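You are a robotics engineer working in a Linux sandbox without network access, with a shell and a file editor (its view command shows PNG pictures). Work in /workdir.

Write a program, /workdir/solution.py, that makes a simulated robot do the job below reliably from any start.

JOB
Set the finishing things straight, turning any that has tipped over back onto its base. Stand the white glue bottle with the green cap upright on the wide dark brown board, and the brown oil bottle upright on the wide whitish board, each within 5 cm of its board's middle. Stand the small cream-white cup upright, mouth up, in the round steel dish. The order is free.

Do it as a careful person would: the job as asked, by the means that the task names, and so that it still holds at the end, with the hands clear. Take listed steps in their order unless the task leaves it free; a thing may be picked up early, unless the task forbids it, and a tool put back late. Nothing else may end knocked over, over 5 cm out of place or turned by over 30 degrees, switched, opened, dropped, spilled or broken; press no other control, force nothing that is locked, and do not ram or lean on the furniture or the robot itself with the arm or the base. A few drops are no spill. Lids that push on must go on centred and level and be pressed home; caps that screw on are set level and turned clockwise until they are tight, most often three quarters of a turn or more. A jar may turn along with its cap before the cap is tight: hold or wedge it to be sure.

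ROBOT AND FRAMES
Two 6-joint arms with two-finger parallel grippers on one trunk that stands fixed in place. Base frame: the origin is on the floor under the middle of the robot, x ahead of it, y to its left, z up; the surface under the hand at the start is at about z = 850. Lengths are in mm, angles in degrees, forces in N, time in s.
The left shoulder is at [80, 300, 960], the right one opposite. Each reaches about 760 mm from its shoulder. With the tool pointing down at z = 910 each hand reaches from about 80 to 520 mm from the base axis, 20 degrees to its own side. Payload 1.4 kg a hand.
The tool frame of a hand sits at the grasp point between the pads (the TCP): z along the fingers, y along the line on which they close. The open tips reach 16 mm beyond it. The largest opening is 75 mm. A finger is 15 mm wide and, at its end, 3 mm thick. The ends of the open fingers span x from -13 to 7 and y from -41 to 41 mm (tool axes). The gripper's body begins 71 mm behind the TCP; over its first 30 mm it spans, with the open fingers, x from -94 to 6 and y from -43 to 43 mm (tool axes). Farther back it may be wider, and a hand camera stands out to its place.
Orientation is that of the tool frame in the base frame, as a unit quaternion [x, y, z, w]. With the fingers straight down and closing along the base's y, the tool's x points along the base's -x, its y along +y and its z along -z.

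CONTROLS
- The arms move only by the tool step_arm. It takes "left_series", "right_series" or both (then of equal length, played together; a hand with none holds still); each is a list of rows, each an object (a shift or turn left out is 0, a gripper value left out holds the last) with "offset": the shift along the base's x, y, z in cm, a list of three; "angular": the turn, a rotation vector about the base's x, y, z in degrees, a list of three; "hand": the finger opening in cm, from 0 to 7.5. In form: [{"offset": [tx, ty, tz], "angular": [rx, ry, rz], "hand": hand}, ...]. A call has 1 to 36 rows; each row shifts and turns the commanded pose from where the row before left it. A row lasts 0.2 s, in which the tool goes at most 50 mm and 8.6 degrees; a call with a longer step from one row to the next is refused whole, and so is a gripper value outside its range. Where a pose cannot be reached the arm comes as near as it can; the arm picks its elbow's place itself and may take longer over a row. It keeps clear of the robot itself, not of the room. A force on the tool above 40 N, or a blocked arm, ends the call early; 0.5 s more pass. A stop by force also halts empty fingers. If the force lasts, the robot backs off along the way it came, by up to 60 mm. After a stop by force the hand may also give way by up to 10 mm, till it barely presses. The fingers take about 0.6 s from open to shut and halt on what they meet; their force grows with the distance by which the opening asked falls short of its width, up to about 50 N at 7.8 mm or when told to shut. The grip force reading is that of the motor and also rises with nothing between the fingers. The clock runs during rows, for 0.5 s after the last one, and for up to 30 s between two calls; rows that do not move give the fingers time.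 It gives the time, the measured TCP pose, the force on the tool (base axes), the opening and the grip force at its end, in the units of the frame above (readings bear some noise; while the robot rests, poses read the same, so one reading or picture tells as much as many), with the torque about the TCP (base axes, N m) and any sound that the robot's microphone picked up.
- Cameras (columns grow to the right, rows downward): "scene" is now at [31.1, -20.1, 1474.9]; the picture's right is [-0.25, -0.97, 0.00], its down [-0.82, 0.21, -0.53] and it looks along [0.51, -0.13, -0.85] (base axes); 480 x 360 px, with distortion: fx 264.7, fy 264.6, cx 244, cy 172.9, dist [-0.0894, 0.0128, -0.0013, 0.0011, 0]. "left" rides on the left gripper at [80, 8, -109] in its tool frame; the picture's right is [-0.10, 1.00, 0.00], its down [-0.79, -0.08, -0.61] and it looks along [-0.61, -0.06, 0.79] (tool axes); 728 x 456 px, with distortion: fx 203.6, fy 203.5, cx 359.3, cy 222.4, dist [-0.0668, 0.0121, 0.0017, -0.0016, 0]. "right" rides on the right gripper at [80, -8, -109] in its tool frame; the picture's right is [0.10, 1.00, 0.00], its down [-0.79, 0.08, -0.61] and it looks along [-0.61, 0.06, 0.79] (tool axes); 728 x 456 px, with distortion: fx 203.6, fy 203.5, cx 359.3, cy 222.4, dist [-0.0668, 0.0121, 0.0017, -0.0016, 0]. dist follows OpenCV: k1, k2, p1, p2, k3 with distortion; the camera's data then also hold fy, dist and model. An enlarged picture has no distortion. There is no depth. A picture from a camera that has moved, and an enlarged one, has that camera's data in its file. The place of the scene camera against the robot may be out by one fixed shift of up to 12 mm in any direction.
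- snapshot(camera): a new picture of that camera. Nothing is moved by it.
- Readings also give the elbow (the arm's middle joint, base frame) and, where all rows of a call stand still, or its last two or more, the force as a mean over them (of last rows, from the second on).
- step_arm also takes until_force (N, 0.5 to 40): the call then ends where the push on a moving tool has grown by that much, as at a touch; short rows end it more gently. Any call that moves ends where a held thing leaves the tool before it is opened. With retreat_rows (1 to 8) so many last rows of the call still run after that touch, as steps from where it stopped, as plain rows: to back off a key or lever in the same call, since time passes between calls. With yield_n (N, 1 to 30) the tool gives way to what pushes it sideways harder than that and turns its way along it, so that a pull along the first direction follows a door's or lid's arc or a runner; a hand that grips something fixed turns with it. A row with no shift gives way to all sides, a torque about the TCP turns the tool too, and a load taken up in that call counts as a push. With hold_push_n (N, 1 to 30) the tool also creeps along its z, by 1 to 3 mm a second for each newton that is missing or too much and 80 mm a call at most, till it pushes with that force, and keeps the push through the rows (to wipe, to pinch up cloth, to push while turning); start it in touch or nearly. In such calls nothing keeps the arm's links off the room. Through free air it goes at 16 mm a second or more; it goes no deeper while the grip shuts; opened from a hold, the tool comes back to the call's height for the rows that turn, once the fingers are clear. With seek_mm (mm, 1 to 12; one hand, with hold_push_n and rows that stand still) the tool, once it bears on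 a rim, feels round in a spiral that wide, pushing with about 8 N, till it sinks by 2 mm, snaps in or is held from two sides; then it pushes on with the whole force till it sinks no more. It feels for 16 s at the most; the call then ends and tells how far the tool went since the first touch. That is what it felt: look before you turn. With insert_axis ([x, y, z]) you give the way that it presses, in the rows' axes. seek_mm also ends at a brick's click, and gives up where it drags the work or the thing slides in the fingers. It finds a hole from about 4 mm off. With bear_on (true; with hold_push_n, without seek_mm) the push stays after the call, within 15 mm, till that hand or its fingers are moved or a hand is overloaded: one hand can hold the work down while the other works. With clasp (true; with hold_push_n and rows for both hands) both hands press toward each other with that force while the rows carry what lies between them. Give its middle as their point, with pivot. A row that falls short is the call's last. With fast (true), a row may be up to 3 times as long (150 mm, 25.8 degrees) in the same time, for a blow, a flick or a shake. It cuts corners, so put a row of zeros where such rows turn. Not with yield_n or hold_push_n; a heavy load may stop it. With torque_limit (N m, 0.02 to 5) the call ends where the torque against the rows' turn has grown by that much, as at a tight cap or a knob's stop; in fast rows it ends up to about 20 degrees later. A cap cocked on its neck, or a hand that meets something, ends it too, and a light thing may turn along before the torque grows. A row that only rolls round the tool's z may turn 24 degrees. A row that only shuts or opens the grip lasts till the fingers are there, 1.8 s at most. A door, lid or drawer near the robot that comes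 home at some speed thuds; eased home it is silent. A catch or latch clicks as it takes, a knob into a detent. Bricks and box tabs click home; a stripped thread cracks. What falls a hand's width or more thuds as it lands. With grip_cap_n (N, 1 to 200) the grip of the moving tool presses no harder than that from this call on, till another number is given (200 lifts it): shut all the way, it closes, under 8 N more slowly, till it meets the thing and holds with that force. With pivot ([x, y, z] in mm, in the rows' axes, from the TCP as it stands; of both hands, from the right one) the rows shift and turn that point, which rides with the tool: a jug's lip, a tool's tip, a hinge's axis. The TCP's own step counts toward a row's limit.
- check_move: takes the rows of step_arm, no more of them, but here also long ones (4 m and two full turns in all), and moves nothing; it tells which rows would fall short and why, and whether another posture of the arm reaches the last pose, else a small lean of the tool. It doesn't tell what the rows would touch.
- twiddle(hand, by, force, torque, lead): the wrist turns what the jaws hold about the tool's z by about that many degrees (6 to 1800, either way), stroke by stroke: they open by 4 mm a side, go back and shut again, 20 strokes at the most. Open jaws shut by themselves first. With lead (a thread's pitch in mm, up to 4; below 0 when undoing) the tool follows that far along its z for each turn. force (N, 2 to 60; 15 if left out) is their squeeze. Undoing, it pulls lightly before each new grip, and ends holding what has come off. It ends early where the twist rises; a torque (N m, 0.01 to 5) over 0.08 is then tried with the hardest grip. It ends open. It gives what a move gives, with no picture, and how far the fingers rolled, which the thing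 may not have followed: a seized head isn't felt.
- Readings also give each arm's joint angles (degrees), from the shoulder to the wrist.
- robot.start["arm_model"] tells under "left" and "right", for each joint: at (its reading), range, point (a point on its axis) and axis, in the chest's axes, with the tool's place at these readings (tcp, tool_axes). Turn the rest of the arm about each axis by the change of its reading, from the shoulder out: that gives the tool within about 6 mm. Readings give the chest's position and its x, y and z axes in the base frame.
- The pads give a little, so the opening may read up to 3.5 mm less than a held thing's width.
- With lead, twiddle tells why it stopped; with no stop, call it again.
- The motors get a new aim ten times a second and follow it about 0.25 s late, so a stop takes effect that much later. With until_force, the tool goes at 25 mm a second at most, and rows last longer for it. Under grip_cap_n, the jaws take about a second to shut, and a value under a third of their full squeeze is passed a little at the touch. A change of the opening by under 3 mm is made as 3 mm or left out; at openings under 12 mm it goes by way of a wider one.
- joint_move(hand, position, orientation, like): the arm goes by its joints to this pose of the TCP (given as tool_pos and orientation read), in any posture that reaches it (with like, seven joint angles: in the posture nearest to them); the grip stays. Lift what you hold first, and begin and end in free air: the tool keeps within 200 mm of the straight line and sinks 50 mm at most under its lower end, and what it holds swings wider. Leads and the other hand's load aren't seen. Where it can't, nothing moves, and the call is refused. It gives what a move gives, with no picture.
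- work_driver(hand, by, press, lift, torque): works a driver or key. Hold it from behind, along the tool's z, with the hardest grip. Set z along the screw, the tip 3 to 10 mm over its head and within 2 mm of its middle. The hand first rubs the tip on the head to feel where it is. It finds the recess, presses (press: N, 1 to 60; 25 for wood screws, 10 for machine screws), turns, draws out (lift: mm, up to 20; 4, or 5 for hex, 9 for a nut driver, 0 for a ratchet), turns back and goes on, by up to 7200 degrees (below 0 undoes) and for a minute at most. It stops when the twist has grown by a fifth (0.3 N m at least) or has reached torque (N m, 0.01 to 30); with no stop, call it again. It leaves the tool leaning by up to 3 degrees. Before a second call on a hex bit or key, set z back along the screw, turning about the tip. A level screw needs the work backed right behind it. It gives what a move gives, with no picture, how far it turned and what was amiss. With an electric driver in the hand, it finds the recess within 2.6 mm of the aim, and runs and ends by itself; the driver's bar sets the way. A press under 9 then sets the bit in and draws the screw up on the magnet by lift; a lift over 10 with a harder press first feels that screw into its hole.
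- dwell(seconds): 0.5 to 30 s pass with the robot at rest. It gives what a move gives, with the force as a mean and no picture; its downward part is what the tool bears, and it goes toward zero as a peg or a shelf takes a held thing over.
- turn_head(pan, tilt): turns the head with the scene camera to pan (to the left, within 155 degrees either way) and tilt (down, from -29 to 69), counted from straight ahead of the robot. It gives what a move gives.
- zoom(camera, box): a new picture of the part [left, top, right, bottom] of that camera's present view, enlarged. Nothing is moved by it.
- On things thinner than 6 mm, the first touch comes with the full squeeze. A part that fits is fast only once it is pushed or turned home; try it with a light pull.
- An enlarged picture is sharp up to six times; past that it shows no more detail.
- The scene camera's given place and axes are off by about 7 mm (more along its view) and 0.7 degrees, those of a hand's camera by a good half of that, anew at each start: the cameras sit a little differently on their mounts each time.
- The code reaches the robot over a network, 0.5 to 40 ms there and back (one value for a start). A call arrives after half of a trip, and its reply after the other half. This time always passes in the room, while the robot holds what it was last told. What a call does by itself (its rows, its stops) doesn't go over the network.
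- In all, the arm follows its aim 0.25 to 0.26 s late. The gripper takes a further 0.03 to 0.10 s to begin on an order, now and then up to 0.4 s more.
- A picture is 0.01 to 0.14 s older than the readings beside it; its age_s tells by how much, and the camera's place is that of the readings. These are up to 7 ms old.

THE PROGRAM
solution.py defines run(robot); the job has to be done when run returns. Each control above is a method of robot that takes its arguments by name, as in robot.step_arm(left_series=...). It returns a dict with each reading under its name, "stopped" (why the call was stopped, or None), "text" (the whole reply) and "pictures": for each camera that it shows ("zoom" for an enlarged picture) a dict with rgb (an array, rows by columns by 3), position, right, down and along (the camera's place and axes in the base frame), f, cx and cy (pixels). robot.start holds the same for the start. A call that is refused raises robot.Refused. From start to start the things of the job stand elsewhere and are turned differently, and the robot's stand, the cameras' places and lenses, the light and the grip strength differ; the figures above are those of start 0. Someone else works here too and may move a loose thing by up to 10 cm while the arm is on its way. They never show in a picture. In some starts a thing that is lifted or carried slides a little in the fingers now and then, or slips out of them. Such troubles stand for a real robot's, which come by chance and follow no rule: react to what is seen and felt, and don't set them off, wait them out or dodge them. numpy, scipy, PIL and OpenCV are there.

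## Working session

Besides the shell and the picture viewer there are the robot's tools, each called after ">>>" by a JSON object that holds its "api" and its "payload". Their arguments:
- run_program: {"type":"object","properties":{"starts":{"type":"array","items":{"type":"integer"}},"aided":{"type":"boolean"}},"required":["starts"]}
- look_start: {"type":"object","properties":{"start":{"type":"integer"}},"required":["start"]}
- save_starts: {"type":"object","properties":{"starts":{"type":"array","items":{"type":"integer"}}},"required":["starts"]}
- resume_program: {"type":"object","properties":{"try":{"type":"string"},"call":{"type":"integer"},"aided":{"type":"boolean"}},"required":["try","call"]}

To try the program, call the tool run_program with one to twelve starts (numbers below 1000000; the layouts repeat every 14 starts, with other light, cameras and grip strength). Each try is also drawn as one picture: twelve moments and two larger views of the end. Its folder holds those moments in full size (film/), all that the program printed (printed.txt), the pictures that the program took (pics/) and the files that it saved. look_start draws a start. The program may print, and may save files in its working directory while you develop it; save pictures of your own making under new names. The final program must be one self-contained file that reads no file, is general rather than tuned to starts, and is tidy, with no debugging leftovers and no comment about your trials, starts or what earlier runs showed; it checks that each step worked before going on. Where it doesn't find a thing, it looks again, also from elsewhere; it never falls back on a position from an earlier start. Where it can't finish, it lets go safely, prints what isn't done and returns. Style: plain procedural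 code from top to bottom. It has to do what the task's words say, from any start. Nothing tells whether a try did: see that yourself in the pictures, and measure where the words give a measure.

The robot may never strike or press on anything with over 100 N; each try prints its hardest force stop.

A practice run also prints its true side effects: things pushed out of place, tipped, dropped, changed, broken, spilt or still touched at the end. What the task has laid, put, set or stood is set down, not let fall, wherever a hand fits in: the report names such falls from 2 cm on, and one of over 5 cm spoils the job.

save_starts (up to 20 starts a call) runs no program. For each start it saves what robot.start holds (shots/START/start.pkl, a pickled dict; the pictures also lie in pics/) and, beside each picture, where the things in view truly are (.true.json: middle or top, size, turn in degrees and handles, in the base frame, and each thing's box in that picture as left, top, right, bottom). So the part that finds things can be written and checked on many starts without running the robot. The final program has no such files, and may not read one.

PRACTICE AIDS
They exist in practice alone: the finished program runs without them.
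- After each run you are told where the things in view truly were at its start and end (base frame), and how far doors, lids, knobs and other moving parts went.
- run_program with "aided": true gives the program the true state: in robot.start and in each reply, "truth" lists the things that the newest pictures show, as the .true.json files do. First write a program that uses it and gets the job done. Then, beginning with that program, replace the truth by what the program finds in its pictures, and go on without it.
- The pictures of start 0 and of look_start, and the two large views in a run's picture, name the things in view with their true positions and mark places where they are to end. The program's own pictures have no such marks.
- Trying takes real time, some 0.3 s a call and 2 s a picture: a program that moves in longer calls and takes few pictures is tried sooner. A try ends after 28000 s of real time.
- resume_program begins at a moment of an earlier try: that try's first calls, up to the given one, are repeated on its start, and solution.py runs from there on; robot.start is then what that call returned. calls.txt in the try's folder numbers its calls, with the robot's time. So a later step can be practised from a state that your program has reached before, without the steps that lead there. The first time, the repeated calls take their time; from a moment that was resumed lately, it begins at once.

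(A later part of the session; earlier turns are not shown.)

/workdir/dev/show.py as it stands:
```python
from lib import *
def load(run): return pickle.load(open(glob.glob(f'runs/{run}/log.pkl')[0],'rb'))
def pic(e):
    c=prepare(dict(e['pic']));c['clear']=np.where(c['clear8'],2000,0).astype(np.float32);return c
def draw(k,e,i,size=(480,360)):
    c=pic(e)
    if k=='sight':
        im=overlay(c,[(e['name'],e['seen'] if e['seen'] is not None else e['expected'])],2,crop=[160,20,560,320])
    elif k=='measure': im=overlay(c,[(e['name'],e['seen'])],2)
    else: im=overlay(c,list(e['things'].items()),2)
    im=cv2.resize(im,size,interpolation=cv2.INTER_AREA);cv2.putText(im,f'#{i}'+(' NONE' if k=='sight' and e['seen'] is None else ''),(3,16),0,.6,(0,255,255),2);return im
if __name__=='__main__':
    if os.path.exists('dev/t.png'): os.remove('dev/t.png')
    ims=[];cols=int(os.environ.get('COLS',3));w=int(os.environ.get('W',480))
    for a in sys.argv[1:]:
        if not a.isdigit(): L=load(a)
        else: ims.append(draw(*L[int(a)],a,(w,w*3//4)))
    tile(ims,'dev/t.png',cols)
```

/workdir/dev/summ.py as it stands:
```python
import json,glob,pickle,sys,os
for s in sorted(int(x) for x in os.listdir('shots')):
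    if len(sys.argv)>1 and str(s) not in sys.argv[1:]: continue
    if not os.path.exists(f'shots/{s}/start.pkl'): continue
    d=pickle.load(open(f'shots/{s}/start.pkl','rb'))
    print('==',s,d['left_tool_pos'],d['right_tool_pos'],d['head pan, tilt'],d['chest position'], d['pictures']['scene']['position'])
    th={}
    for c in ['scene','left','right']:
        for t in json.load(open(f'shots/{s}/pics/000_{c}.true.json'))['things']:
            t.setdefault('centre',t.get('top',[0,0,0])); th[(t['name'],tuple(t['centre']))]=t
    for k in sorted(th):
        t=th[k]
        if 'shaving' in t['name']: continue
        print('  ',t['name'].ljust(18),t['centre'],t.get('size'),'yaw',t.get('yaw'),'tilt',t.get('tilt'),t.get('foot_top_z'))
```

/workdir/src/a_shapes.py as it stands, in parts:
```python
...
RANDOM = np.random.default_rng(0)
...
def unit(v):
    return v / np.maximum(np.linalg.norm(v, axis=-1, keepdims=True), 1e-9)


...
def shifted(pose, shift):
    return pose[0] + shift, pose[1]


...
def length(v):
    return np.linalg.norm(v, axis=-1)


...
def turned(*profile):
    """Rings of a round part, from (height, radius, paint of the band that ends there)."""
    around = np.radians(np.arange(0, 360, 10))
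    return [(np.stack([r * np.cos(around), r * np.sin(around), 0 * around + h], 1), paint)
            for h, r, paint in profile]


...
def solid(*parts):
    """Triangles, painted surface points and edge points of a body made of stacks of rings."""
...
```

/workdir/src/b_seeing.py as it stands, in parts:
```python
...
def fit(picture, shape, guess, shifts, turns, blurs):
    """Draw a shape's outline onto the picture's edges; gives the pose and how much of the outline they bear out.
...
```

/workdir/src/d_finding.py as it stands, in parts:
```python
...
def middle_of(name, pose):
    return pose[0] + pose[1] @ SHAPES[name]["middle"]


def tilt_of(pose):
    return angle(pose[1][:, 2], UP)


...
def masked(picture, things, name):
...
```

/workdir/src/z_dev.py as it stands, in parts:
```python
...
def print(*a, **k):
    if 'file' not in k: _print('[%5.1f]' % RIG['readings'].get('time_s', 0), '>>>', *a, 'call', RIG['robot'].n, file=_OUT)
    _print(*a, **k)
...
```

View /workdir/dev/t.png

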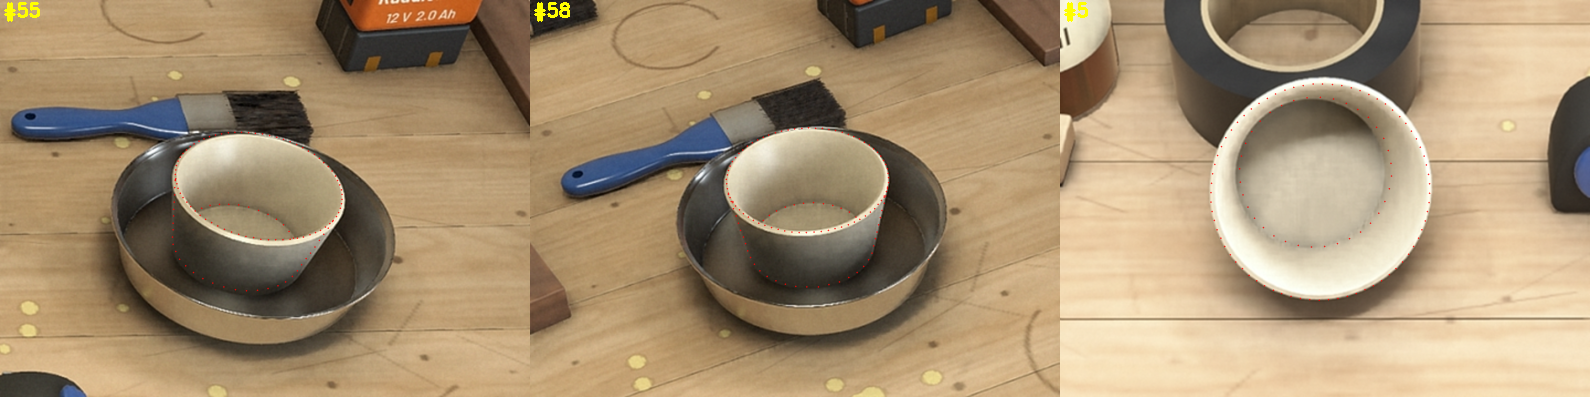

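```bash
cd /workdir; export OMP_NUM_THREADS=1 OPENBLAS_NUM_THREADS=1; python dev/summ.py 0 | grep "dish"; cat > dev/s6.py <<'E'
from show import *
Z=[];H=[]
for run in ['006_start1','006_start2','006_start4']+['008_start%d'%s for s in range(28,36)]:
    L=load(run)
    for i,(k,e) in enumerate(L):
        if k=='measure' and e['name']=='cup' and e['truth'] is not None and length(middle_of('cup',e['seen'])-e['truth'][0])<30 and abs(tilt_of(e['seen'])-e['truth'][1])<6:
            Z.append((masked(pic(e),e['things'],'cup'),e['seen']))
        if k=='sight' and e['name']=='cup' and e['score']>0.5 and i%2: H.append((pic(e),e['seen']))
print(len(Z),len(H))
def ev(prof):
    s=solid(turned(*[(h,r,'cream') for h,r in prof]));out=[]
    for D,bl in((Z,(4,3,2,1.5,1.5)),(H,(3,2,1.5,1.2,1.2))):
        R=[max((fit(c,s,shifted(p,RANDOM.normal(size=3)*a),6,3,bl) for a in(0,1,1,1.5)),key=lambda r:r[1]) for c,p in D]
        out.append('%.3f min %.2f dz %.1f'%(np.mean([r[1] for r in R]),min(r[1] for r in R),np.mean([(middle_of('cup',r[0])-middle_of('cup',p))@unit(p[0]-c['position']) for r,(c,p) in zip(R,D)])))
    print(prof,' | '.join(out))
ev([(0,0),(0,36),(46,44.8),(3,33),(3,0)])
for ro,ri,rb,rf,hf in[(46,43,36,33,3),(46,43,36,33.5,4),(46,43,37,34,3),(46,43,35,32,3),(46,42.5,36,33,3),(46,43.5,36,33,3),(46,43,36,34,5),(46,43,38,35,4),(45,42,36,33,3)]:
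    ev([(0,0),(0,rb),(46,ro),(46,ri),(hf,rf),(hf,0)])
E
python dev/s6.py
```

```text
   oil dish           [423.0, -23.0, 891.0] [90.0, 88.0, 46.0] yaw -85.0 tilt 46 [838.0, 944.0]
   steel parts dish   [513.0, -377.0, 871.0] [150.0, 146.0, 42.0] yaw 128.0 tilt 0 [850.0, 892.0]
20 36
[(0, 0), (0, 36), (46, 44.8), (3, 33), (3, 0)] 0.703 min 0.54 dz -4.0 | 0.667 min 0.52 dz -0.1
[(0, 0), (0, 36), (46, 46), (46, 43), (3, 33), (3, 0)] 0.625 min 0.59 dz 3.4 | 0.580 min 0.47 dz 1.0
[(0, 0), (0, 36), (46, 46), (46, 43), (4, 33.5), (4, 0)] 0.620 min 0.56 dz 3.5 | 0.577 min 0.47 dz 1.1
[(0, 0), (0, 37), (46, 46), (46, 43), (3, 34), (3, 0)] 0.617 min 0.53 dz 5.4 | 0.592 min 0.46 dz 2.5
[(0, 0), (0, 35), (46, 46), (46, 43), (3, 32), (3, 0)] 0.582 min 0.52 dz 2.1 | 0.537 min 0.46 dz -0.4
[(0, 0), (0, 36), (46, 46), (46, 42.5), (3, 33), (3, 0)] 0.611 min 0.56 dz 3.8 | 0.578 min 0.46 dz 1.0
[(0, 0), (0, 36), (46, 46), (46, 43.5), (3, 33), (3, 0)] 0.587 min 0.54 dz 1.7 | 0.550 min 0.48 dz 0.4
[(0, 0), (0, 36), (46, 46), (46, 43), (5, 34), (5, 0)] 0.604 min 0.54 dz 3.6 | 0.566 min 0.44 dz 1.1
[(0, 0), (0, 38), (46, 46), (46, 43), (4, 35), (4, 0)] 0.572 min 0.52 dz 5.4 | 0.570 min 0.47 dz 3.9
[(0, 0), (0, 36), (46, 45), (46, 42), (3, 33), (3, 0)] 0.614 min 0.52 dz -4.2 | 0.600 min 0.46 dz -0.3
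```

```bash
cd /workdir; ls; ls runs | tail -20; wc -l src/*; cat dev/build.sh; cat src/a_shapes.py
```

```text
dev
pics
runs
shots
solution.py
src
src_v1
src_v2
start0
004_start16
004_start20
004_start24
005_start0
005_start2
006_start0
006_start1
006_start2
006_start4
007_start0
007_start2
007_start4
008_start28
008_start29
008_start30
008_start31
008_start32
008_start33
008_start34
008_start35
  152 src/a_shapes.py
  167 src/b_seeing.py
  139 src/c_arm.py
  256 src/d_finding.py
  164 src/e_planning.py
  230 src/f_job.py
   96 src/z_dev.py
 1204 total
#!/bin/sh
cd /workdir
if [ "$1" = final ]; then cat src/[a-y]_*.py > solution.py; else cat src/[a-z]_*.py > solution.py; fi
python -c "import ast;ast.parse(open('solution.py').read())" && wc -l solution.py
"""Stand the glue bottle, the oil bottle and the cup on their places.

Things are found by fitting their shapes to the head camera's pictures, and are measured again by
the hand camera before they are gripped and while they are held. Grips and paths are chosen for
reach and clearance. After every move the bench is looked over afresh, until all three stand right.

Lengths are in mm and angles in degrees. A pose is a pair (position, rotation matrix); a thing's pose
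has its origin in the middle of its base and its z along its axis. A step that fails raises RuntimeError.
"""
import cv2
import numpy as np
from scipy.ndimage import gaussian_filter
from scipy.spatial import cKDTree
from scipy.spatial.transform import Rotation

BENCH = 850.0
UP = np.array([0.0, 0.0, 1.0])
SIDE = {"right": 1, "left": -1}
RANDOM = np.random.default_rng(0)
RIG = {}  # the robot, its latest readings, and what has been learnt about its arms and cameras
JOBS = {"oil bottle": "pale board", "glue bottle": "dark board", "cup": "steel dish"}
SUPPORTS = {"dark board": (120, 55, 22), "pale board": (120, 55, 20), "steel dish": (55, 55, 14)}  # half sizes, top


# ---------------------------------------------------------------- geometry

def unit(v):
    return v / np.maximum(np.linalg.norm(v, axis=-1, keepdims=True), 1e-9)


def turn(axis, degrees):
    """Rotation matrices about axis 0, 1 or 2, for one angle or an array of them."""
    vectors = np.multiply.outer(degrees, np.eye(3)[axis])
    return Rotation.from_rotvec(vectors.reshape(-1, 3), degrees=True).as_matrix().reshape(vectors.shape + (3,))


def spin(vector):
    return Rotation.from_rotvec(vector, degrees=True).as_matrix()


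def carry(pose, points):
    """Points of a frame, given in the frame in which that frame has this pose (or these poses)."""
    return points @ np.swapaxes(pose[1], -1, -2) + pose[0][..., None, :]


def compose(a, b):
    return a[0] + (a[1] @ b[0][..., None])[..., 0], a[1] @ b[1]


def invert(pose):
    back = np.swapaxes(pose[1], -1, -2)
    return -(back @ pose[0][..., None])[..., 0], back


def pick(poses, index):
    return poses[0][index], poses[1][index]


def shifted(pose, shift):
    return pose[0] + shift, pose[1]


def twist(start, end):
    """The rotation vectors that lead from one rotation matrix to another."""
    return Rotation.from_matrix(end @ np.swapaxes(start, -1, -2)).as_rotvec(degrees=True)


def length(v):
    return np.linalg.norm(v, axis=-1)


def angle(a, b):
    return np.degrees(np.arccos(np.clip((a * b).sum(-1), -1, 1)))


# ---------------------------------------------------------------- shapes

def turned(*profile):
    """Rings of a round part, from (height, radius, paint of the band that ends there)."""
    around = np.radians(np.arange(0, 360, 10))
    return [(np.stack([r * np.cos(around), r * np.sin(around), 0 * around + h], 1), paint)
            for h, r, paint in profile]


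def squared(*profile):
    """Rings of a square-cut part, from (height, length, width, paint)."""
    corners = np.array([[1, 1, 0], [-1, 1, 0], [-1, -1, 0], [1, -1, 0]]) / 2
    return [(corners * [length, width, 0] + h * UP, paint) for h, length, width, paint in profile]


def solid(*parts):
    """Triangles, painted surface points and edge points of a body made of stacks of rings."""
    triangles, paints, edges = [], [], []
    for part in parts:
        here = np.array([ring for ring, _ in part])
        beside = np.roll(here, -1, 1)
        normals = unit(np.cross(beside[1:] - here[:-1], here[1:] - beside[:-1]))
        for i, j in np.ndindex(normals.shape[:2]):
            a, b, c, d = here[i, j], beside[i, j], beside[i + 1, j], here[i + 1, j]
            triangles += [(a, b, c), (a, c, d)]
            paints += [part[i + 1][1]] * 2
            lines = [(a, b, normals[i - 1, j], part[i][1] != part[i + 1][1])] if i else []
            if abs(d[2] - a[2]) > 2:
                lines.append((a, d, normals[i, j - 1], False))
            for start, end, other, painted in lines:
                count = max(1, round(np.linalg.norm(end - start) / 5))
                marked = painted or other @ normals[i, j] < 0.6
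                edges += [(start + (k + 0.5) / count * (end - start), unit(end - start), normals[i, j], other, marked)
                          for k in range(count)]
    triangles = np.array(triangles)
    faces = np.cross(triangles[:, 1] - triangles[:, 0], triangles[:, 2] - triangles[:, 0])
    areas = np.cumsum(np.linalg.norm(faces, axis=1) / 2)
    picks = RANDOM.permutation(np.searchsorted(areas, np.arange(10, areas[-1], 20)))
    skin = (RANDOM.dirichlet([1, 1, 1], len(picks))[:, :, None] * triangles[picks]).sum(1)
    return {"triangles": triangles, "edges": [np.array(column) for column in zip(*edges)], "skin": skin,
            "normals": unit(faces[picks]), "paints": np.array(paints)[picks],
            "middle": UP * triangles[..., 2].max() / 2}


SHAPES = {
    "glue bottle": solid(turned(
        (0, 0, "white"), (0, 26, "white"), (4, 30, "white"), (34, 30, "white"), (102.5, 30, "mint"),
        (111, 28.7, "white"), (142.5, 13, "white"), (150, 12.5, "white"), (150, 14.3, "green"),
        (171.5, 14.3, "green"), (171.5, 0, "green"))),
    "oil bottle": solid(turned(
        (0, 0, "amber"), (0, 28, "amber"), (4, 32, "amber"), (37.5, 32, "amber"), (115.5, 32, "paper"),
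        (122, 31, "amber"), (158, 14, "amber"), (171.5, 12, "amber"), (171.5, 15.7, "cocoa"),
        (191.5, 15.7, "cocoa"), (191.5, 0, "cocoa"))),
    "cup": solid(turned((0, 0, "cream"), (0, 36, "cream"), (46, 44.8, "shade"), (3, 33, "cream"), (3, 0, "cream"))),
    "steel dish": solid(turned((11, 0, "wood"), (11, 63, "wood"), (42, 74.5, "wood"), (14, 62, "steel"), (14, 0, "steel"))),
    "dark board": solid(squared((0, 0, 0, "walnut"), (0, 240, 110, "walnut"), (22, 240, 110, "walnut"), (22, 0, 0, "walnut"))),
    "pale board": solid(squared((0, 0, 0, "wood"), (0, 240, 110, "wood"), (20, 240, 110, "wood"), (20, 0, 0, "ash"))),
    "tape roll": solid(turned(
        (0, 38, "black"), (0, 57.5, "black"), (48, 57.5, "black"), (48, 41, "black"), (48, 38, "wood"), (0, 38, "wood"))),
    "tape measure": solid(squared(
        (0, 0, 0, "navy"), (0, 70, 32, "navy"), (30, 70, 32, "navy"), (44, 65, 32, "navy"), (55, 52, 32, "navy"),
        (63, 30, 30, "navy"), (65, 10, 30, "navy"), (65, 0, 0, "navy"))),
    "stamp": solid(
        squared((0, 0, 0, "print"), (0, 62, 28, "print"), (16, 62, 28, "print"), (16, 0, 0, "beech")),
        turned((16, 9.5, "beech"), (36, 6, "beech"), (58, 9.5, "beech"), (61, 13.5, "beech"), (71, 13.5, "beech"),
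               (75, 10.5, "beech"), (78, 5, "beech"), (78, 0, "beech"))),
}


def finger(side, opening):
    """Rings of one finger in the tool frame."""
    rings = []
    for z, back, front, thickness in ((-60, -57, 7, 24.5), (-51, -50, 7, 23), (-14, -25, 7, 6), (5, -12, 6.5, 4),
                                      (14, -1.5, 6.5, 3), (15, 3, 5, 1)):
        low, high = sorted([side * opening / 2, side * (opening / 2 + thickness)])
        rings.append((np.array([[front, high, z], [back, high, z], [back, low, z], [front, low, z]], float), "black"))
    return rings
```

```bash
cd /workdir; cat src/b_seeing.py
```

```text
# ---------------------------------------------------------------- pictures

# Log brightness, log red/green and log green/blue against the bench top, and their spreads.
PAINTS = {
    "green": ((-0.24, -0.22, -0.06), (0.25, 0.14, 0.06)),
    "white": ((0.29, -0.13, -0.14), (0.18, 0.035, 0.045)),
    "mint": ((0.21, -0.25, -0.07), (0.18, 0.055, 0.04)),
    "amber": ((-0.80, 0.16, 0.10), (0.37, 0.12, 0.13)),
    "cocoa": ((-0.78, 0.04, 0.00), (0.20, 0.04, 0.045)),
    "paper": ((0.12, -0.06, -0.03), (0.18, 0.03, 0.03)),
    "cream": ((0.10, -0.07, -0.06), (0.19, 0.025, 0.03)),
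    "shade": ((-0.20, -0.07, -0.06), (0.30, 0.03, 0.035)),
    "wood": ((-0.25, 0.01, 0.02), (0.20, 0.035, 0.035)),
    "steel": ((-0.61, -0.08, -0.10), (0.28, 0.05, 0.05)),
    "black": ((-0.80, -0.08, -0.11), (0.30, 0.045, 0.055)),
    "navy": ((-0.70, -0.12, -0.21), (0.22, 0.08, 0.14)),
    "walnut": ((-0.32, 0.11, 0.02), (0.15, 0.03, 0.035)),
    "ash": ((0.15, -0.06, -0.08), (0.11, 0.02, 0.02)),
    "print": ((-0.27, -0.02, -0.03), (0.17, 0.025, 0.025)),
    "beech": ((0.08, -0.01, -0.01), (0.17, 0.035, 0.03)),
}


def lattice(xs, ys):
    return np.array([[x, y, BENCH] for x in xs for y in ys], float)


def project(picture, points):
    local = (points - picture["position"]) @ np.transpose([picture["right"], picture["down"], picture["along"]])
    depth = np.maximum(local[..., 2], 1)
    x, y = local[..., 0] / depth, local[..., 1] / depth
    if "dist" in picture:
        k1, k2, p1, p2, _ = picture["dist"]
        r2 = x * x + y * y
        gain = 1 + k1 * r2 + k2 * r2 * r2
        x, y = x * gain + 2 * p1 * x * y + p2 * (r2 + 2 * x * x), y * gain + 2 * p2 * x * y + p1 * (r2 + 2 * y * y)
    pixels = [picture["cx"] + picture["f"] * x, picture["cy"] + picture.get("fy", picture["f"]) * y]
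    return np.clip(np.stack(pixels, -1), -5000, 5000)


def placed(camera, pose):
    """A camera or picture that is given in a frame, given in the frame in which that frame has this pose."""
    axes = {axis: pose[1] @ camera[axis] for axis in ("right", "down", "along")}
    return dict(camera, position=pose[0] + pose[1] @ camera["position"], **axes)


def sample(image, pixels):
    """The image's values at a list or table of pixels; zero outside it."""
    table = np.atleast_2d(pixels[..., 0], pixels[..., 1])
    values = cv2.remap(image, table[0].astype(np.float32), table[1].astype(np.float32), cv2.INTER_LINEAR)
    return values.reshape(pixels.shape[:-1] + image.shape[2:])


def ground_range(picture, points):
    return np.linalg.norm((points - picture["position"])[..., :2], axis=-1)


def cover(picture, points, distance):
    """Note that whatever lies farther off than this is hidden within the outline of these points."""
    patch = np.zeros(picture["clear"].shape, np.uint8)
    cv2.fillConvexPoly(patch, cv2.convexHull(project(picture, points).astype(np.int32)), 1)
    patch = cv2.dilate(patch, np.ones((5, 5), np.uint8)) > 0
    picture["clear"][patch] = np.minimum(picture["clear"][patch], distance)


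def in_view(picture, points, pixels):
    return ground_range(picture, points) < sample(picture["clear"], pixels)


def prepare(picture):
    """Add log colours to a picture, and a map of how far each pixel has a clear view."""
    logs = np.log(cv2.GaussianBlur(picture["rgb"].astype(np.float32), (0, 0), 0.8) + 25)
    picture["tones"] = np.dstack([logs[..., 1], logs[..., 0] - logs[..., 1], logs[..., 1] - logs[..., 2]])
    picture["clear"] = np.pad(np.full(np.subtract(logs.shape[:2], 8), 2000, np.float32), 4)
    return picture


def weigh_paints(picture):
    """Add a map for each paint: from 1 where a pixel speaks for that paint to -1 where against it."""
    bench = lattice(range(380, 800, 8), range(-500, 500, 8))
    pixels = project(picture, bench)
    tones = picture["tones"] - np.median(sample(picture["tones"], pixels)[in_view(picture, bench, pixels)], 0)
    size = np.array([0.1, 0.02, 0.02])
    bins = tuple(np.clip(np.round(tones / size) + 24, 0, 47).astype(int).transpose(2, 0, 1))
    counts = np.zeros((48, 48, 48))
    np.add.at(counts, bins, picture["clear"] > 0)
    common = (gaussian_filter(counts, 1) / counts.sum() / size.prod() + 0.5)[bins]
    picture["votes"] = {}
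    for paint, (mean, spread) in PAINTS.items():
        density = 0.075 / np.prod(spread) * (1 + (((tones - mean) / spread) ** 2).sum(-1) / 4) ** -3.5
        picture["votes"][paint] = ((density - common) / (density + common)).astype(np.float32)


def likeness(picture, name, poses, count):
    """For each pose, how well the colours there suit the thing and differ from those round it."""
    shape = SHAPES[name]
    skin, normals, paints = (shape[key][:count] for key in ("skin", "normals", "paints"))
    points = carry(poses, skin)
    weights = np.maximum((unit(picture["position"] - points) * (normals @ np.swapaxes(poses[1], -1, -2))).sum(-1), 0)
    pixels = project(picture, points)
    around = project(picture, carry(poses, skin + 0.35 * (skin - shape["middle"])))
    seen = weights * in_view(picture, points, pixels)
    score = 0
    for paint in set(paints):
        votes, own = picture["votes"][paint], paints == paint
        score += ((sample(votes, pixels[:, own]) - 0.5 * sample(votes, around[:, own])) * seen[:, own]).sum(1)
    return score / (0.5 * seen.sum(1) + 0.5 * weights.sum(1) + 1e-9)


def outline(picture, shape, pose):
    """Points and directions of the edges that a shape in this pose shows to the camera."""
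    points, directions, one_side, other_side, marked = shape["edges"]
    eye = (picture["position"] - pose[0]) @ pose[1]
    rays = points - eye
    one, other = (rays * one_side).sum(1) < 0, (rays * other_side).sum(1) < 0
    shown = np.flatnonzero((one != other) | (one & marked))
    a, b, c = (shape["triangles"] - eye).transpose(1, 0, 2)
    normals = np.cross(b - a, c - a)
    depths = (normals * a).sum(1)
    a, b, c, normals, depths = (v[depths < -1e-6] for v in (a, b, c, normals, depths))
    rays = rays[shown] - 3 * unit(rays[shown])
    behind = (rays @ np.cross(a, b).T < 0) & (rays @ np.cross(b, c).T < 0) & (rays @ np.cross(c, a).T < 0)
    shown = shown[~(behind & (rays @ normals.T < depths)).any(1)]
    return carry(pose, points[shown]), directions[shown] @ pose[1].T


def nearby_edges(picture, points, directions, blur):
    """For each outline point: the way across the outline, the pixels to the picture's edge, and its weight."""
    pixels = project(picture, points)
    along = unit(project(picture, points + 0.1 * directions) - pixels)
    across = along[:, ::-1] * [-1, 1]
    steps = np.arange(-np.ceil(3 * blur) - 1, np.ceil(3 * blur) + 1.1, 0.5)
    probes = pixels[:, None] + steps[:, None] * across[:, None]
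    tones = (sample(picture["tones"], probes + along[:, None]) + sample(picture["tones"], probes - along[:, None])) / 2
    change = np.linalg.norm((tones[:, 4:] - tones[:, :-4]) * [1, 3, 3], axis=2)
    peaks = (change[:, 1:-1] >= change[:, 2:]) & (change[:, 1:-1] > change[:, :-2])
    change, steps = change[:, 1:-1], steps[3:-3]
    weights = peaks * change ** 2 / (change ** 2 + 0.15 ** 2) * np.exp(-steps ** 2 / (2 * blur ** 2))
    weights *= in_view(picture, points[:, None], probes[:, 3:-3])
    return across, (weights * steps).sum(1) / (weights.sum(1) + 1e-9), weights.max(1)


def fit(picture, shape, guess, shifts, turns, blurs):
    """Draw a shape's outline onto the picture's edges; gives the pose and how much of the outline they bear out.

    The pose is free to shift by about shifts (mm) and to turn by about turns (degrees) along the base's axes.
    """
    middle = carry(guess, shape["middle"][None])[0]
    stiffness = 1 / np.square(np.concatenate([np.ones(3) * shifts, np.ones(3) * turns]))
    change, pose = np.zeros(6), guess
    for blur in blurs:
        points, directions = outline(picture, shape, pose)
        pixels = project(picture, points)
        seen = in_view(picture, points, pixels)
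        if seen.sum() < 8:
            return guess, 0.0
        across, gaps, weights = nearby_edges(picture, points[seen], directions[seen], blur)
        arms = np.radians(points[seen] - middle - change[:3])
        moves = list(np.eye(3)) + [np.cross(axis, arms) for axis in np.eye(3)]
        slopes = np.array([((project(picture, points[seen] + move) - pixels[seen]) * across).sum(1) for move in moves])
        pull = slopes * weights / (4 * blur ** 2)
        change += np.linalg.solve(pull @ slopes.T + np.diag(stiffness), pull @ gaps - stiffness * change)
        rotation = spin(change[3:])
        pose = middle + change[:3] + rotation @ (guess[0] - middle), rotation @ guess[1]
    return pose, weights.sum() / max(seen.sum(), 0.5 * len(seen))
```

```bash
cd /workdir; cat src/c_arm.py
```

```text
# ---------------------------------------------------------------- the arms

LOWEST = np.array([-120, -88, 22, -88, -88, -118])
HIGHEST = np.array([120, 118, 175, 88, 88, 118])
UPPER_ARM, FOREARM, WRIST_LINK, ELBOW_BEND = 264.0, 252.2, 74.0, 13.76
WRIST_TO_TOOL = np.array([44.0, 0.0, 166.3])


def arm_root(hand):
    return np.array([60.0, -300.0 * SIDE[hand], 960.0]) + RIG["root errors"][hand]


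def forward(hand, joints):
    """The tool's pose, and the places of shoulder, elbow and both wrist joints, at these joint angles."""
    yaw, shoulder, elbow, pitch, swing, roll = np.moveaxis(joints + RIG["joint errors"][hand], -1, 0)
    plane = turn(2, yaw)
    places = [arm_root(hand) + 20 * plane[..., 0]]
    slopes = shoulder, shoulder + elbow - ELBOW_BEND, shoulder + elbow + pitch
    for slope, link in zip(slopes, (UPPER_ARM, FOREARM, WRIST_LINK)):
        places.append(places[-1] + link * (plane @ turn(1, slope))[..., 2])
    rotation = plane @ turn(1, slopes[2]) @ turn(0, swing) @ turn(2, roll)
    return (places[-1] + rotation @ WRIST_TO_TOOL, rotation), np.stack(places, -2)


def inverse(hand, pose):
    """The joint angles for tool poses; for a pose beyond reach, those that come nearest to it."""
    wrist = pose[0] - pose[1] @ WRIST_TO_TOOL - arm_root(hand)
    yaw = np.arctan2(wrist[..., 1], wrist[..., 0])
    local = turn(2, -np.degrees(yaw)) @ pose[1]
    slope = np.arctan2(local[..., 0, 2], local[..., 2, 2]) % (2 * np.pi)
    swing = -np.arcsin(np.clip(local[..., 1, 2], -1, 1))
    roll = np.arctan2(local[..., 1, 0], local[..., 1, 1])
    out = length(wrist[..., :2]) - 20 - WRIST_LINK * np.sin(slope)
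    up = wrist[..., 2] - WRIST_LINK * np.cos(slope)
    cosine = (out ** 2 + up ** 2 - UPPER_ARM ** 2 - FOREARM ** 2) / (2 * UPPER_ARM * FOREARM)
    bend = np.arccos(np.clip(cosine, -1, np.cos(np.radians(LOWEST[2] - ELBOW_BEND))))
    shoulder = np.arctan2(out, up) - np.arctan2(FOREARM * np.sin(bend), UPPER_ARM + FOREARM * np.cos(bend))
    elbow = bend + np.radians(ELBOW_BEND)
    return np.degrees(np.stack([yaw, shoulder, elbow, slope - shoulder - elbow, swing, roll], -1)) - RIG["joint errors"][hand]


def slack(joints):
    """How far the joints are from their limits; a nearly straight elbow counts as beyond them."""
    return np.minimum(joints - LOWEST - [0, 0, 10, 0, 0, 0], HIGHEST - joints).min(-1)


def hand_balls(opening):
    """Balls (x, y, z, radius) in the tool frame that line the fingers and fill the gripper, its camera and the wrist."""
    rings = np.array([ring for ring, _ in finger(1, opening)])
    levels = (13, 8, 3, -3, -9, -15, -21, -28, -36, -45, -54)
    front, back = (np.transpose([np.interp(levels, rings[:, 0, 2], line) for line in rings[:, corner].T]) for corner in (0, 1))
    fingers = [(x, side * y, z, 3) for x, y, z in np.vstack([front, back, (front + back)[6::2] / 2]) for side in (1, -1)]
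    body = [(x, y, -90, 21) for x in (-13, -44, -75) for y in (-32, 0, 32)]
    return np.array(fingers + body + [(80, 0, -115, 28), (38, 0, -125, 25), (-44, 0, -130, 44), (-44, 0, -166, 44)])


def arm_balls(hand, joints, balls):
    """Centres and radii, in the base frame, of these balls on the tool and of the balls that fill the arm."""
    pose, places = forward(hand, joints)
    shares = np.linspace(0, 1, 5)[:, None]
    links = [places[..., i, None, :] * (1 - shares) + places[..., i + 1, None, :] * shares for i in (0, 1)]
    return np.concatenate([carry(pose, balls[:, :3])] + links, -2), np.append(balls[:, 3], [48] * 10)


def reading(hand, name):
    return np.array(RIG["readings"][f"{hand}_{name}"], float)


def joints_of(hand):
    """The joint angles as the motors have them."""
    read = reading(hand, "tool_pos"), Rotation.from_quat(reading(hand, "orientation")).as_matrix()
    return inverse(hand, shifted(read, RIG["root errors"][hand])) + RIG["joint errors"][hand]


def tool_pose(hand):
    return forward(hand, joints_of(hand))[0]


def play(hand, rows):
    for first in range(0, len(rows), 36):
        try:
            RIG["readings"] = RIG["robot"].step_arm(**{f"{hand}_series": rows[first:first + 36]})
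        except RIG["robot"].Refused as refusal:
            raise RuntimeError(f"a move of the {hand} arm was refused: {refusal}")
        if RIG["readings"]["stopped"]:
            RIG["aims"][hand] = joints_of(hand)
            raise RuntimeError(f"the {hand} arm was stopped: {RIG['readings']['stopped']}")


def steer(hand, aims, pace):
    """Lead the motors' aim along these joint angles at about pace mm a row, easing in and out."""
    aims = np.vstack([RIG["aims"][hand], np.clip(aims, LOWEST, HIGHEST)])
    (places, rotations), _ = forward(hand, aims)
    efforts = np.maximum(length(np.diff(places, axis=0)), 5 * length(twist(rotations[:-1], rotations[1:])))
    progress = np.append(0, np.cumsum(efforts / pace + 1e-6))
    marks = progress[-1] * (1 - np.cos(np.linspace(0, np.pi, int(progress[-1]) + 3))) / 2
    rows = np.transpose([np.interp(marks, progress, joint) for joint in aims.T])
    (places, rotations), _ = forward(hand, rows - RIG["joint errors"][hand])
    steps = zip(np.diff(places, axis=0) / 10, twist(rotations[:-1], rotations[1:]))
    RIG["aims"][hand] = aims[-1]
    play(hand, [{"offset": shift.tolist(), "angular": turning.tolist()} for shift, turning in steps] + [{}])


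def follow(hand, path, pace=18):
    """Run along a finely divided path of joint angles, keeping the lead that the soft joints need over it."""
    catching_up = np.linspace(0, path[0] - joints_of(hand), len(path))
    steer(hand, RIG["aims"][hand] + path - path[0] + catching_up, pace)


def glide(hand, target, pace=8):
    """Move the tool in a straight line from where it is read to the target."""
    start, shares = tool_pose(hand), np.linspace(0, 1, 12)[:, None]
    line = start[0] + shares * (target[0] - start[0]), spin(shares * twist(start[1], target[1])) @ start[1]
    follow(hand, inverse(hand, line), pace)


def reach(hand, target, within=1.5, tries=5):
    """Glide to the target, and work off what the soft joints leave of that move."""
    for _ in range(tries):
        if length(target[0] - tool_pose(hand)[0]) > within or length(twist(target[1], tool_pose(hand)[1])) > within:
            glide(hand, target)


def relax(hand):
    """Let the arm neither push nor pull."""
    steer(hand, np.linspace(RIG["aims"][hand], joints_of(hand), 5), 5)


def set_fingers(hand, opening):
    """Move the fingers gently to this opening."""
    now = reading(hand, "opening")
    widths = np.linspace(now, opening, int(abs(opening - now) / 10) + 2)[1:]
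    play(hand, [{"hand": float(width / 10)} for width in widths] + [{}] * 2)


def gripping(hand):
    return reading(hand, "grasp_force") > 8 and reading(hand, "opening") > 2
```

```bash
cd /workdir; cat src/d_finding.py
```

```text
# ---------------------------------------------------------------- finding things with the head camera

SEARCH_ORDER = {  # nearer things first, each with the least score that counts as found
    "oil bottle": 0.78, "glue bottle": 0.95, "cup": 0.95, "steel dish": 0.68, "dark board": 0.95, "pale board": 0.95,
    "tape roll": 0.85, "tape measure": 0.8, "stamp": 0.62}
WORK_AREA = lattice(range(280, 850, 10), range(-560, 561, 10))


def middle_of(name, pose):
    return pose[0] + pose[1] @ SHAPES[name]["middle"]


def tilt_of(pose):
    return angle(pose[1][:, 2], UP)


def best_of(results):
    """The best of these (score, pose) pairs."""
    return max(results, key=lambda result: result[0], default=(0, None))


def attitudes(name):
    """The ways in which a thing may rest."""
    upright = [np.eye(3)]
    if name in ("glue bottle", "oil bottle"):
        return upright + list(turn(2, np.arange(0, 360, 15)) @ turn(1, 90))
    if name == "cup":
        leaning = [turn(2, np.arange(0, 360, 30)) @ turn(1, tilt) for tilt in (25, 48, 79)]
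        return upright + list(np.concatenate(leaning)) + [turn(1, 180)]
    if name in ("steel dish", "tape roll"):
        return upright
    return list(turn(2, np.arange(0, 180, 12)))


def rested(things, name, middles, rotation):
    """Poses of a thing, so turned, that rests on the bench, a board or the dish with its middle over these points."""
    floors = np.full(len(middles), BENCH)
    for support, (half_length, half_width, top) in SUPPORTS.items():
        if support in things and name in JOBS:
            local = np.abs((middles - things[support][0]) @ things[support][1])
            floors[(local[:, 0] < half_length) & (local[:, 1] < half_width)] = BENCH + top
    places = middles - rotation @ SHAPES[name]["middle"]
    places[:, 2] = floors - min((SHAPES[name]["triangles"] @ rotation[2]).min(), 0)
    return places, np.broadcast_to(rotation, (len(places), 3, 3))


def head_view(points):
    """An enlarged picture from the head camera that holds these points, with the arms masked out."""
    whole = RIG["head"]
    pixels = project(dict(whole, position=whole["position"] + RIG["head shift"]), points)
    size = np.array(whole["rgb"].shape[1::-1])
    half = max((np.ptp(pixels, axis=0) / 2 / size).max(), 0.085) * size
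    middle = np.clip((pixels.min(0) + pixels.max(0)) / 2, np.minimum(half, size / 2), np.maximum(size - half, size / 2))
    box = np.concatenate([np.maximum(middle - half, 0), np.minimum(middle + half, size)])
    picture = prepare(dict(RIG["robot"].zoom(camera="scene", box=box.tolist())["pictures"]["zoom"]))
    picture["position"] = picture["position"] + RIG["head shift"]
    around = np.outer(np.cos(np.arange(13) / 2), picture["right"]) + np.outer(np.sin(np.arange(13) / 2), picture["down"])
    for hand in SIDE:
        for centre, radius in zip(*arm_balls(hand, joints_of(hand), hand_balls(reading(hand, "opening")))):
            if (centre - picture["position"]) @ picture["along"] > 2 * radius:
                cover(picture, centre + (1.15 * radius + 8) * around, 0)
    return picture


def close_view(things, name, pose):
    """An enlarged picture of one thing, with what stands before it masked out."""
    picture = head_view(carry(pose, SHAPES[name]["skin"] + 25 * SHAPES[name]["normals"]))
    return masked(picture, things, name)


def masked(picture, things, name):
    picture = dict(picture, clear=picture["clear"].copy())
    for other, pose in things.items():
        if other != name and other not in SUPPORTS:
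            points = carry(pose, SHAPES[other]["edges"][0])
            cover(picture, points, np.percentile(ground_range(picture, points), 10))
    return picture


def fit_at_rest(picture, things, name, pose, blurs):
    """Fit a thing to a picture, sliding it along the line of sight until it rests on what is under it."""
    for stage in np.array_split(blurs, 2):
        lean = 12 if name == "cup" and 5 < tilt_of(pose) < 170 else 0.3
        ray = middle_of(name, pose) - picture["position"]
        rise = rested(things, name, middle_of(name, pose)[None], pose[1])[0][0, 2] - pose[0][2]
        pose = shifted(pose, ray * rise / ray[2])
        pose, edges = fit(picture, SHAPES[name], pose, (20, 20, 0.3), (lean, lean, 15), stage)
    return pose, edges


def candidates(picture, things, name, spots):
    """Poses over these spots that suit the picture, best first, each with its score from edges and colours."""
    guesses = []
    for rotation in attitudes(name):
        poses = rested(things, name, spots, rotation)
        poses = pick(poses, np.argsort(-likeness(picture, name, poses, 30))[:300])
        scores = likeness(picture, name, poses, 200)
        guesses += [(scores[i], pick(poses, i)) for i in np.argsort(-scores)[:100]]
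    tried, results = np.empty((0, 9)), []
    for _, guess in sorted(guesses, key=lambda guess: -guess[0]):
        mark = np.concatenate([middle_of(name, guess) / 18, guess[1][:, 2] / 0.3, guess[1][:, 0] / 0.3])
        if len(tried) < (30 if name in JOBS or name in SUPPORTS else 120) and (length(tried - mark) > 1).all():
            tried = np.vstack([tried, mark])
            pose, edges = fit_at_rest(picture, things, name, guess, (4, 3, 2, 1.5, 1, 1))
            results.append((edges + likeness(picture, name, pick(pose, None), 300)[0], pose))
    return sorted(results, key=lambda result: -result[0])


def measure(picture, things, name, guesses):
    """The best fit of a thing in a close view, from these guesses, with its score from edges and colours.

    The cup's rim looks the same when it leans the other way about the line of sight, so that is tried too.
    """
    close = close_view(things, name, guesses[0])

    def attempt(guess, blurs=(12, 8, 6, 4, 3, 2, 1.5, 1.5)):
        pose, edges = fit_at_rest(close, things, name, guess, blurs)
        return (4 * edges + 2 * likeness(picture, name, pick(pose, None), 300)[0]) / 3, pose

    results = [attempt(guess) for guess in guesses]
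    if name == "cup":
        middle, half = middle_of(name, guesses[0]), SHAPES[name]["middle"]
        results += [attempt((middle - rotation @ half, rotation)) for rotation in attitudes(name)]
        for hop in range(40):
            place, rotation = best_of(results)[1]
            mouth = place + rotation @ (2 * half)
            rotation = spin(5 * RANDOM.normal(size=3)) @ spin(hop % 2 * 180 * unit(mouth - close["position"])) @ rotation
            results.append(attempt((mouth - rotation @ (2 * half), rotation), (5, 4, 3, 2, 1.5, 1.5)))
    return best_of(results)


def locate(view, things, name):
    """Bring one thing's pose up to date: keep it, find it anew, or strike it out if it is plainly gone."""
    picture, spots, least = masked(view, things, name), WORK_AREA, SEARCH_ORDER[name]
    if name in things:
        place = middle_of(name, things[name])
        points, _ = outline(picture, SHAPES[name], things[name])
        shown = in_view(picture, points, project(picture, points)).mean()
        pose, edges = fit_at_rest(picture, things, name, things[name], (2, 1.5, 1, 1))
        score = edges + likeness(picture, name, pick(pose, None), 300)[0]
        in_place = length(middle_of(name, pose) - place) < 5 and edges > 0.35 and score > least * (0.5 + 0.5 * shown)
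        if in_place or shown < 0.3:
            return
        spots, least = spots[length((spots - place)[:, :2]) < 130], 0.85 * least
    found, results = candidates(picture, things, name, spots), []
    bar = max(least - 0.15, found[0][0] - 0.25)
    while found and found[0][0] > bar and len(results) < 3:
        near = [length(middle_of(name, pose) - middle_of(name, found[0][1])) < 45 for _, pose in found]
        results.append(measure(picture, things, name, [pose for (_, pose), close in zip(found, near) if close][:5]))
        found = [entry for entry, close in zip(found, near) if not close]
    score, pose = best_of(results)
    if score > least:
        things[name] = pose
    elif name in things and shown > 0.8:
        del things[name]


def aim_head(pan, tilt):
    RIG["readings"] = RIG["robot"].turn_head(pan=pan, tilt=tilt)
    RIG["head"] = RIG["robot"].snapshot(camera="scene")["pictures"]["scene"]


def look_over(things, names):
    """Bring the poses of these things up to date."""
    view = head_view(np.array([[x, y, z] for x in (330, 800) for y in (-480, 480) for z in (BENCH, BENCH + 100)]))
    weigh_paints(view)
    for name in names:
        locate(view, things, name)


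def survey(things):
    """Look the bench over, and again with the head turned elsewhere while a thing of the job is missing."""
    look_over(things, SEARCH_ORDER)
    for pan, tilt in ((-25, 54), (25, 54), (0, 66), (0, 38)):
        missing = [name for name in [*JOBS, *SUPPORTS] if name not in things]
        if missing:
            aim_head(pan, tilt)
            look_over(things, missing)
            aim_head(0, 50)


def gauge_head_height():
    """Correct the head camera's height by the known size of the boards."""
    boards = {}
    look_over(boards, ["dark board", "pale board"])
    fits = [fit(close_view({}, name, pose), SHAPES[name], pose, (30, 30, 15), (0.3, 0.3, 5), (6, 4, 3, 2, 1.5, 1.5))
            for name, pose in boards.items()]
    RIG["head shift"] = UP * np.mean([BENCH - pose[0][2] for pose, _ in fits] or [0])


# ---------------------------------------------------------------- measuring with a hand camera

def gauge_hand_camera(hand):
    """Find where a hand's camera sits on its tool by the outline of the fingers."""
    picture = prepare(dict(RIG["robot"].snapshot(camera=hand)["pictures"][hand]))
    fingers = solid(*(finger(side, reading(hand, "opening")) for side in (1, -1)))
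    tool = tool_pose(hand)
    fits = [fit(picture, fingers, shifted(tool, 5 * tool[1] @ np.subtract(step, 1)), 4, 0.4, (3, 2, 1.5, 1, 1))
            for step in np.ndindex(3, 3, 3)]
    pose, score = max(fits, key=lambda result: result[1])
    camera = {key: picture[key] for key in ("position", "right", "down", "along")}
    RIG["mounts"][hand] = placed(camera, invert(pose if score > 0.35 else tool))


def hand_view(hand):
    """A picture from a hand's camera, placed in the tool frame, with the gripper masked out."""
    picture = prepare(dict(RIG["robot"].snapshot(camera=hand)["pictures"][hand], **RIG["mounts"][hand]))
    for side in (1, -1):
        cover(picture, np.concatenate([ring for ring, _ in finger(side, reading(hand, "opening"))]), 0)
    cover(picture, np.array([[x, y, z] for x in (-94, 7) for y in (-62, 62) for z in (-58, -100)], float), 0)
    return picture


def sight(picture, name, expected, shifts, turns, tries):
    """A thing's pose in a hand's picture, within about these shifts and turns of the expected one, and its score.

    Half of the tries start round the expected pose, the others round the best one so far.
    """
    shape, best, most = SHAPES[name], expected, -np.inf
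    for attempt in range(tries):
        around, spread = (expected, 2.6 * attempt / tries) if attempt < tries / 2 else (best, 0.5)
        middle = middle_of(name, around)
        middle = middle + (spread * RANDOM.normal(size=3) + RANDOM.normal() * unit(middle - picture["position"])) * shifts
        rotation = spin(spread * RANDOM.normal(size=3) * turns) @ around[1]
        guess = middle - rotation @ shape["middle"], rotation
        pose, score = fit(picture, shape, guess, shifts, turns, (8, 6, 4, 3, 2, 1.5, 1.2, 1.2))
        tipping = unit(np.cross(expected[1][:, 2], pose[1][:, 2])) * angle(expected[1][:, 2], pose[1][:, 2])
        shift = middle_of(name, pose) - middle_of(name, expected)
        score -= 0.008 * (length(shift / shifts) ** 2 + length(tipping / turns) ** 2)
        if score > most:
            best, most = (pose[0], spin(tipping) @ expected[1]), score
    return best, most


def sight_bench(hand, things):
    """The tool's true pose, by where its camera sees the things on the bench, and the score of that fit.

    The guesses are errors of the wrist's joints that leave the tool's place at the arm's home as it is read.
    """
    joints, tool, home = joints_of(hand), tool_pose(hand), RIG["homes"][hand]
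    picture = placed(hand_view(hand), tool)
    weigh_paints(picture)
    steps = np.arange(-12, 12.1, 1.5)
    errors = np.array([[0, 0, 0, pitch, swing, roll] for pitch in steps for swing in steps for roll in steps[::2]])
    guesses = shifted(forward(hand, joints + errors)[0], forward(hand, home)[0][0] - forward(hand, home + errors)[0][0])
    moves = compose(tool, invert(guesses))
    colours = sum(likeness(picture, name, compose(moves, pose), 60) for name, pose in things.items())
    points, directions = np.concatenate([outline(picture, SHAPES[name], pose) for name, pose in things.items()], 1)
    facing = picture["position"] - points
    drawing = {"edges": (points, directions, facing, facing, np.ones(len(points), bool)),
               "triangles": np.empty((0, 3, 3)), "middle": picture["position"]}
    fits = [fit(picture, drawing, pick(moves, i), 8, 2, (5, 4, 3, 2, 1.5, 1.2, 1.2)) for i in np.argsort(-colours)[:16]]
    move, score = max(fits, key=lambda result: result[1])
    return compose(invert(move), tool), score
```

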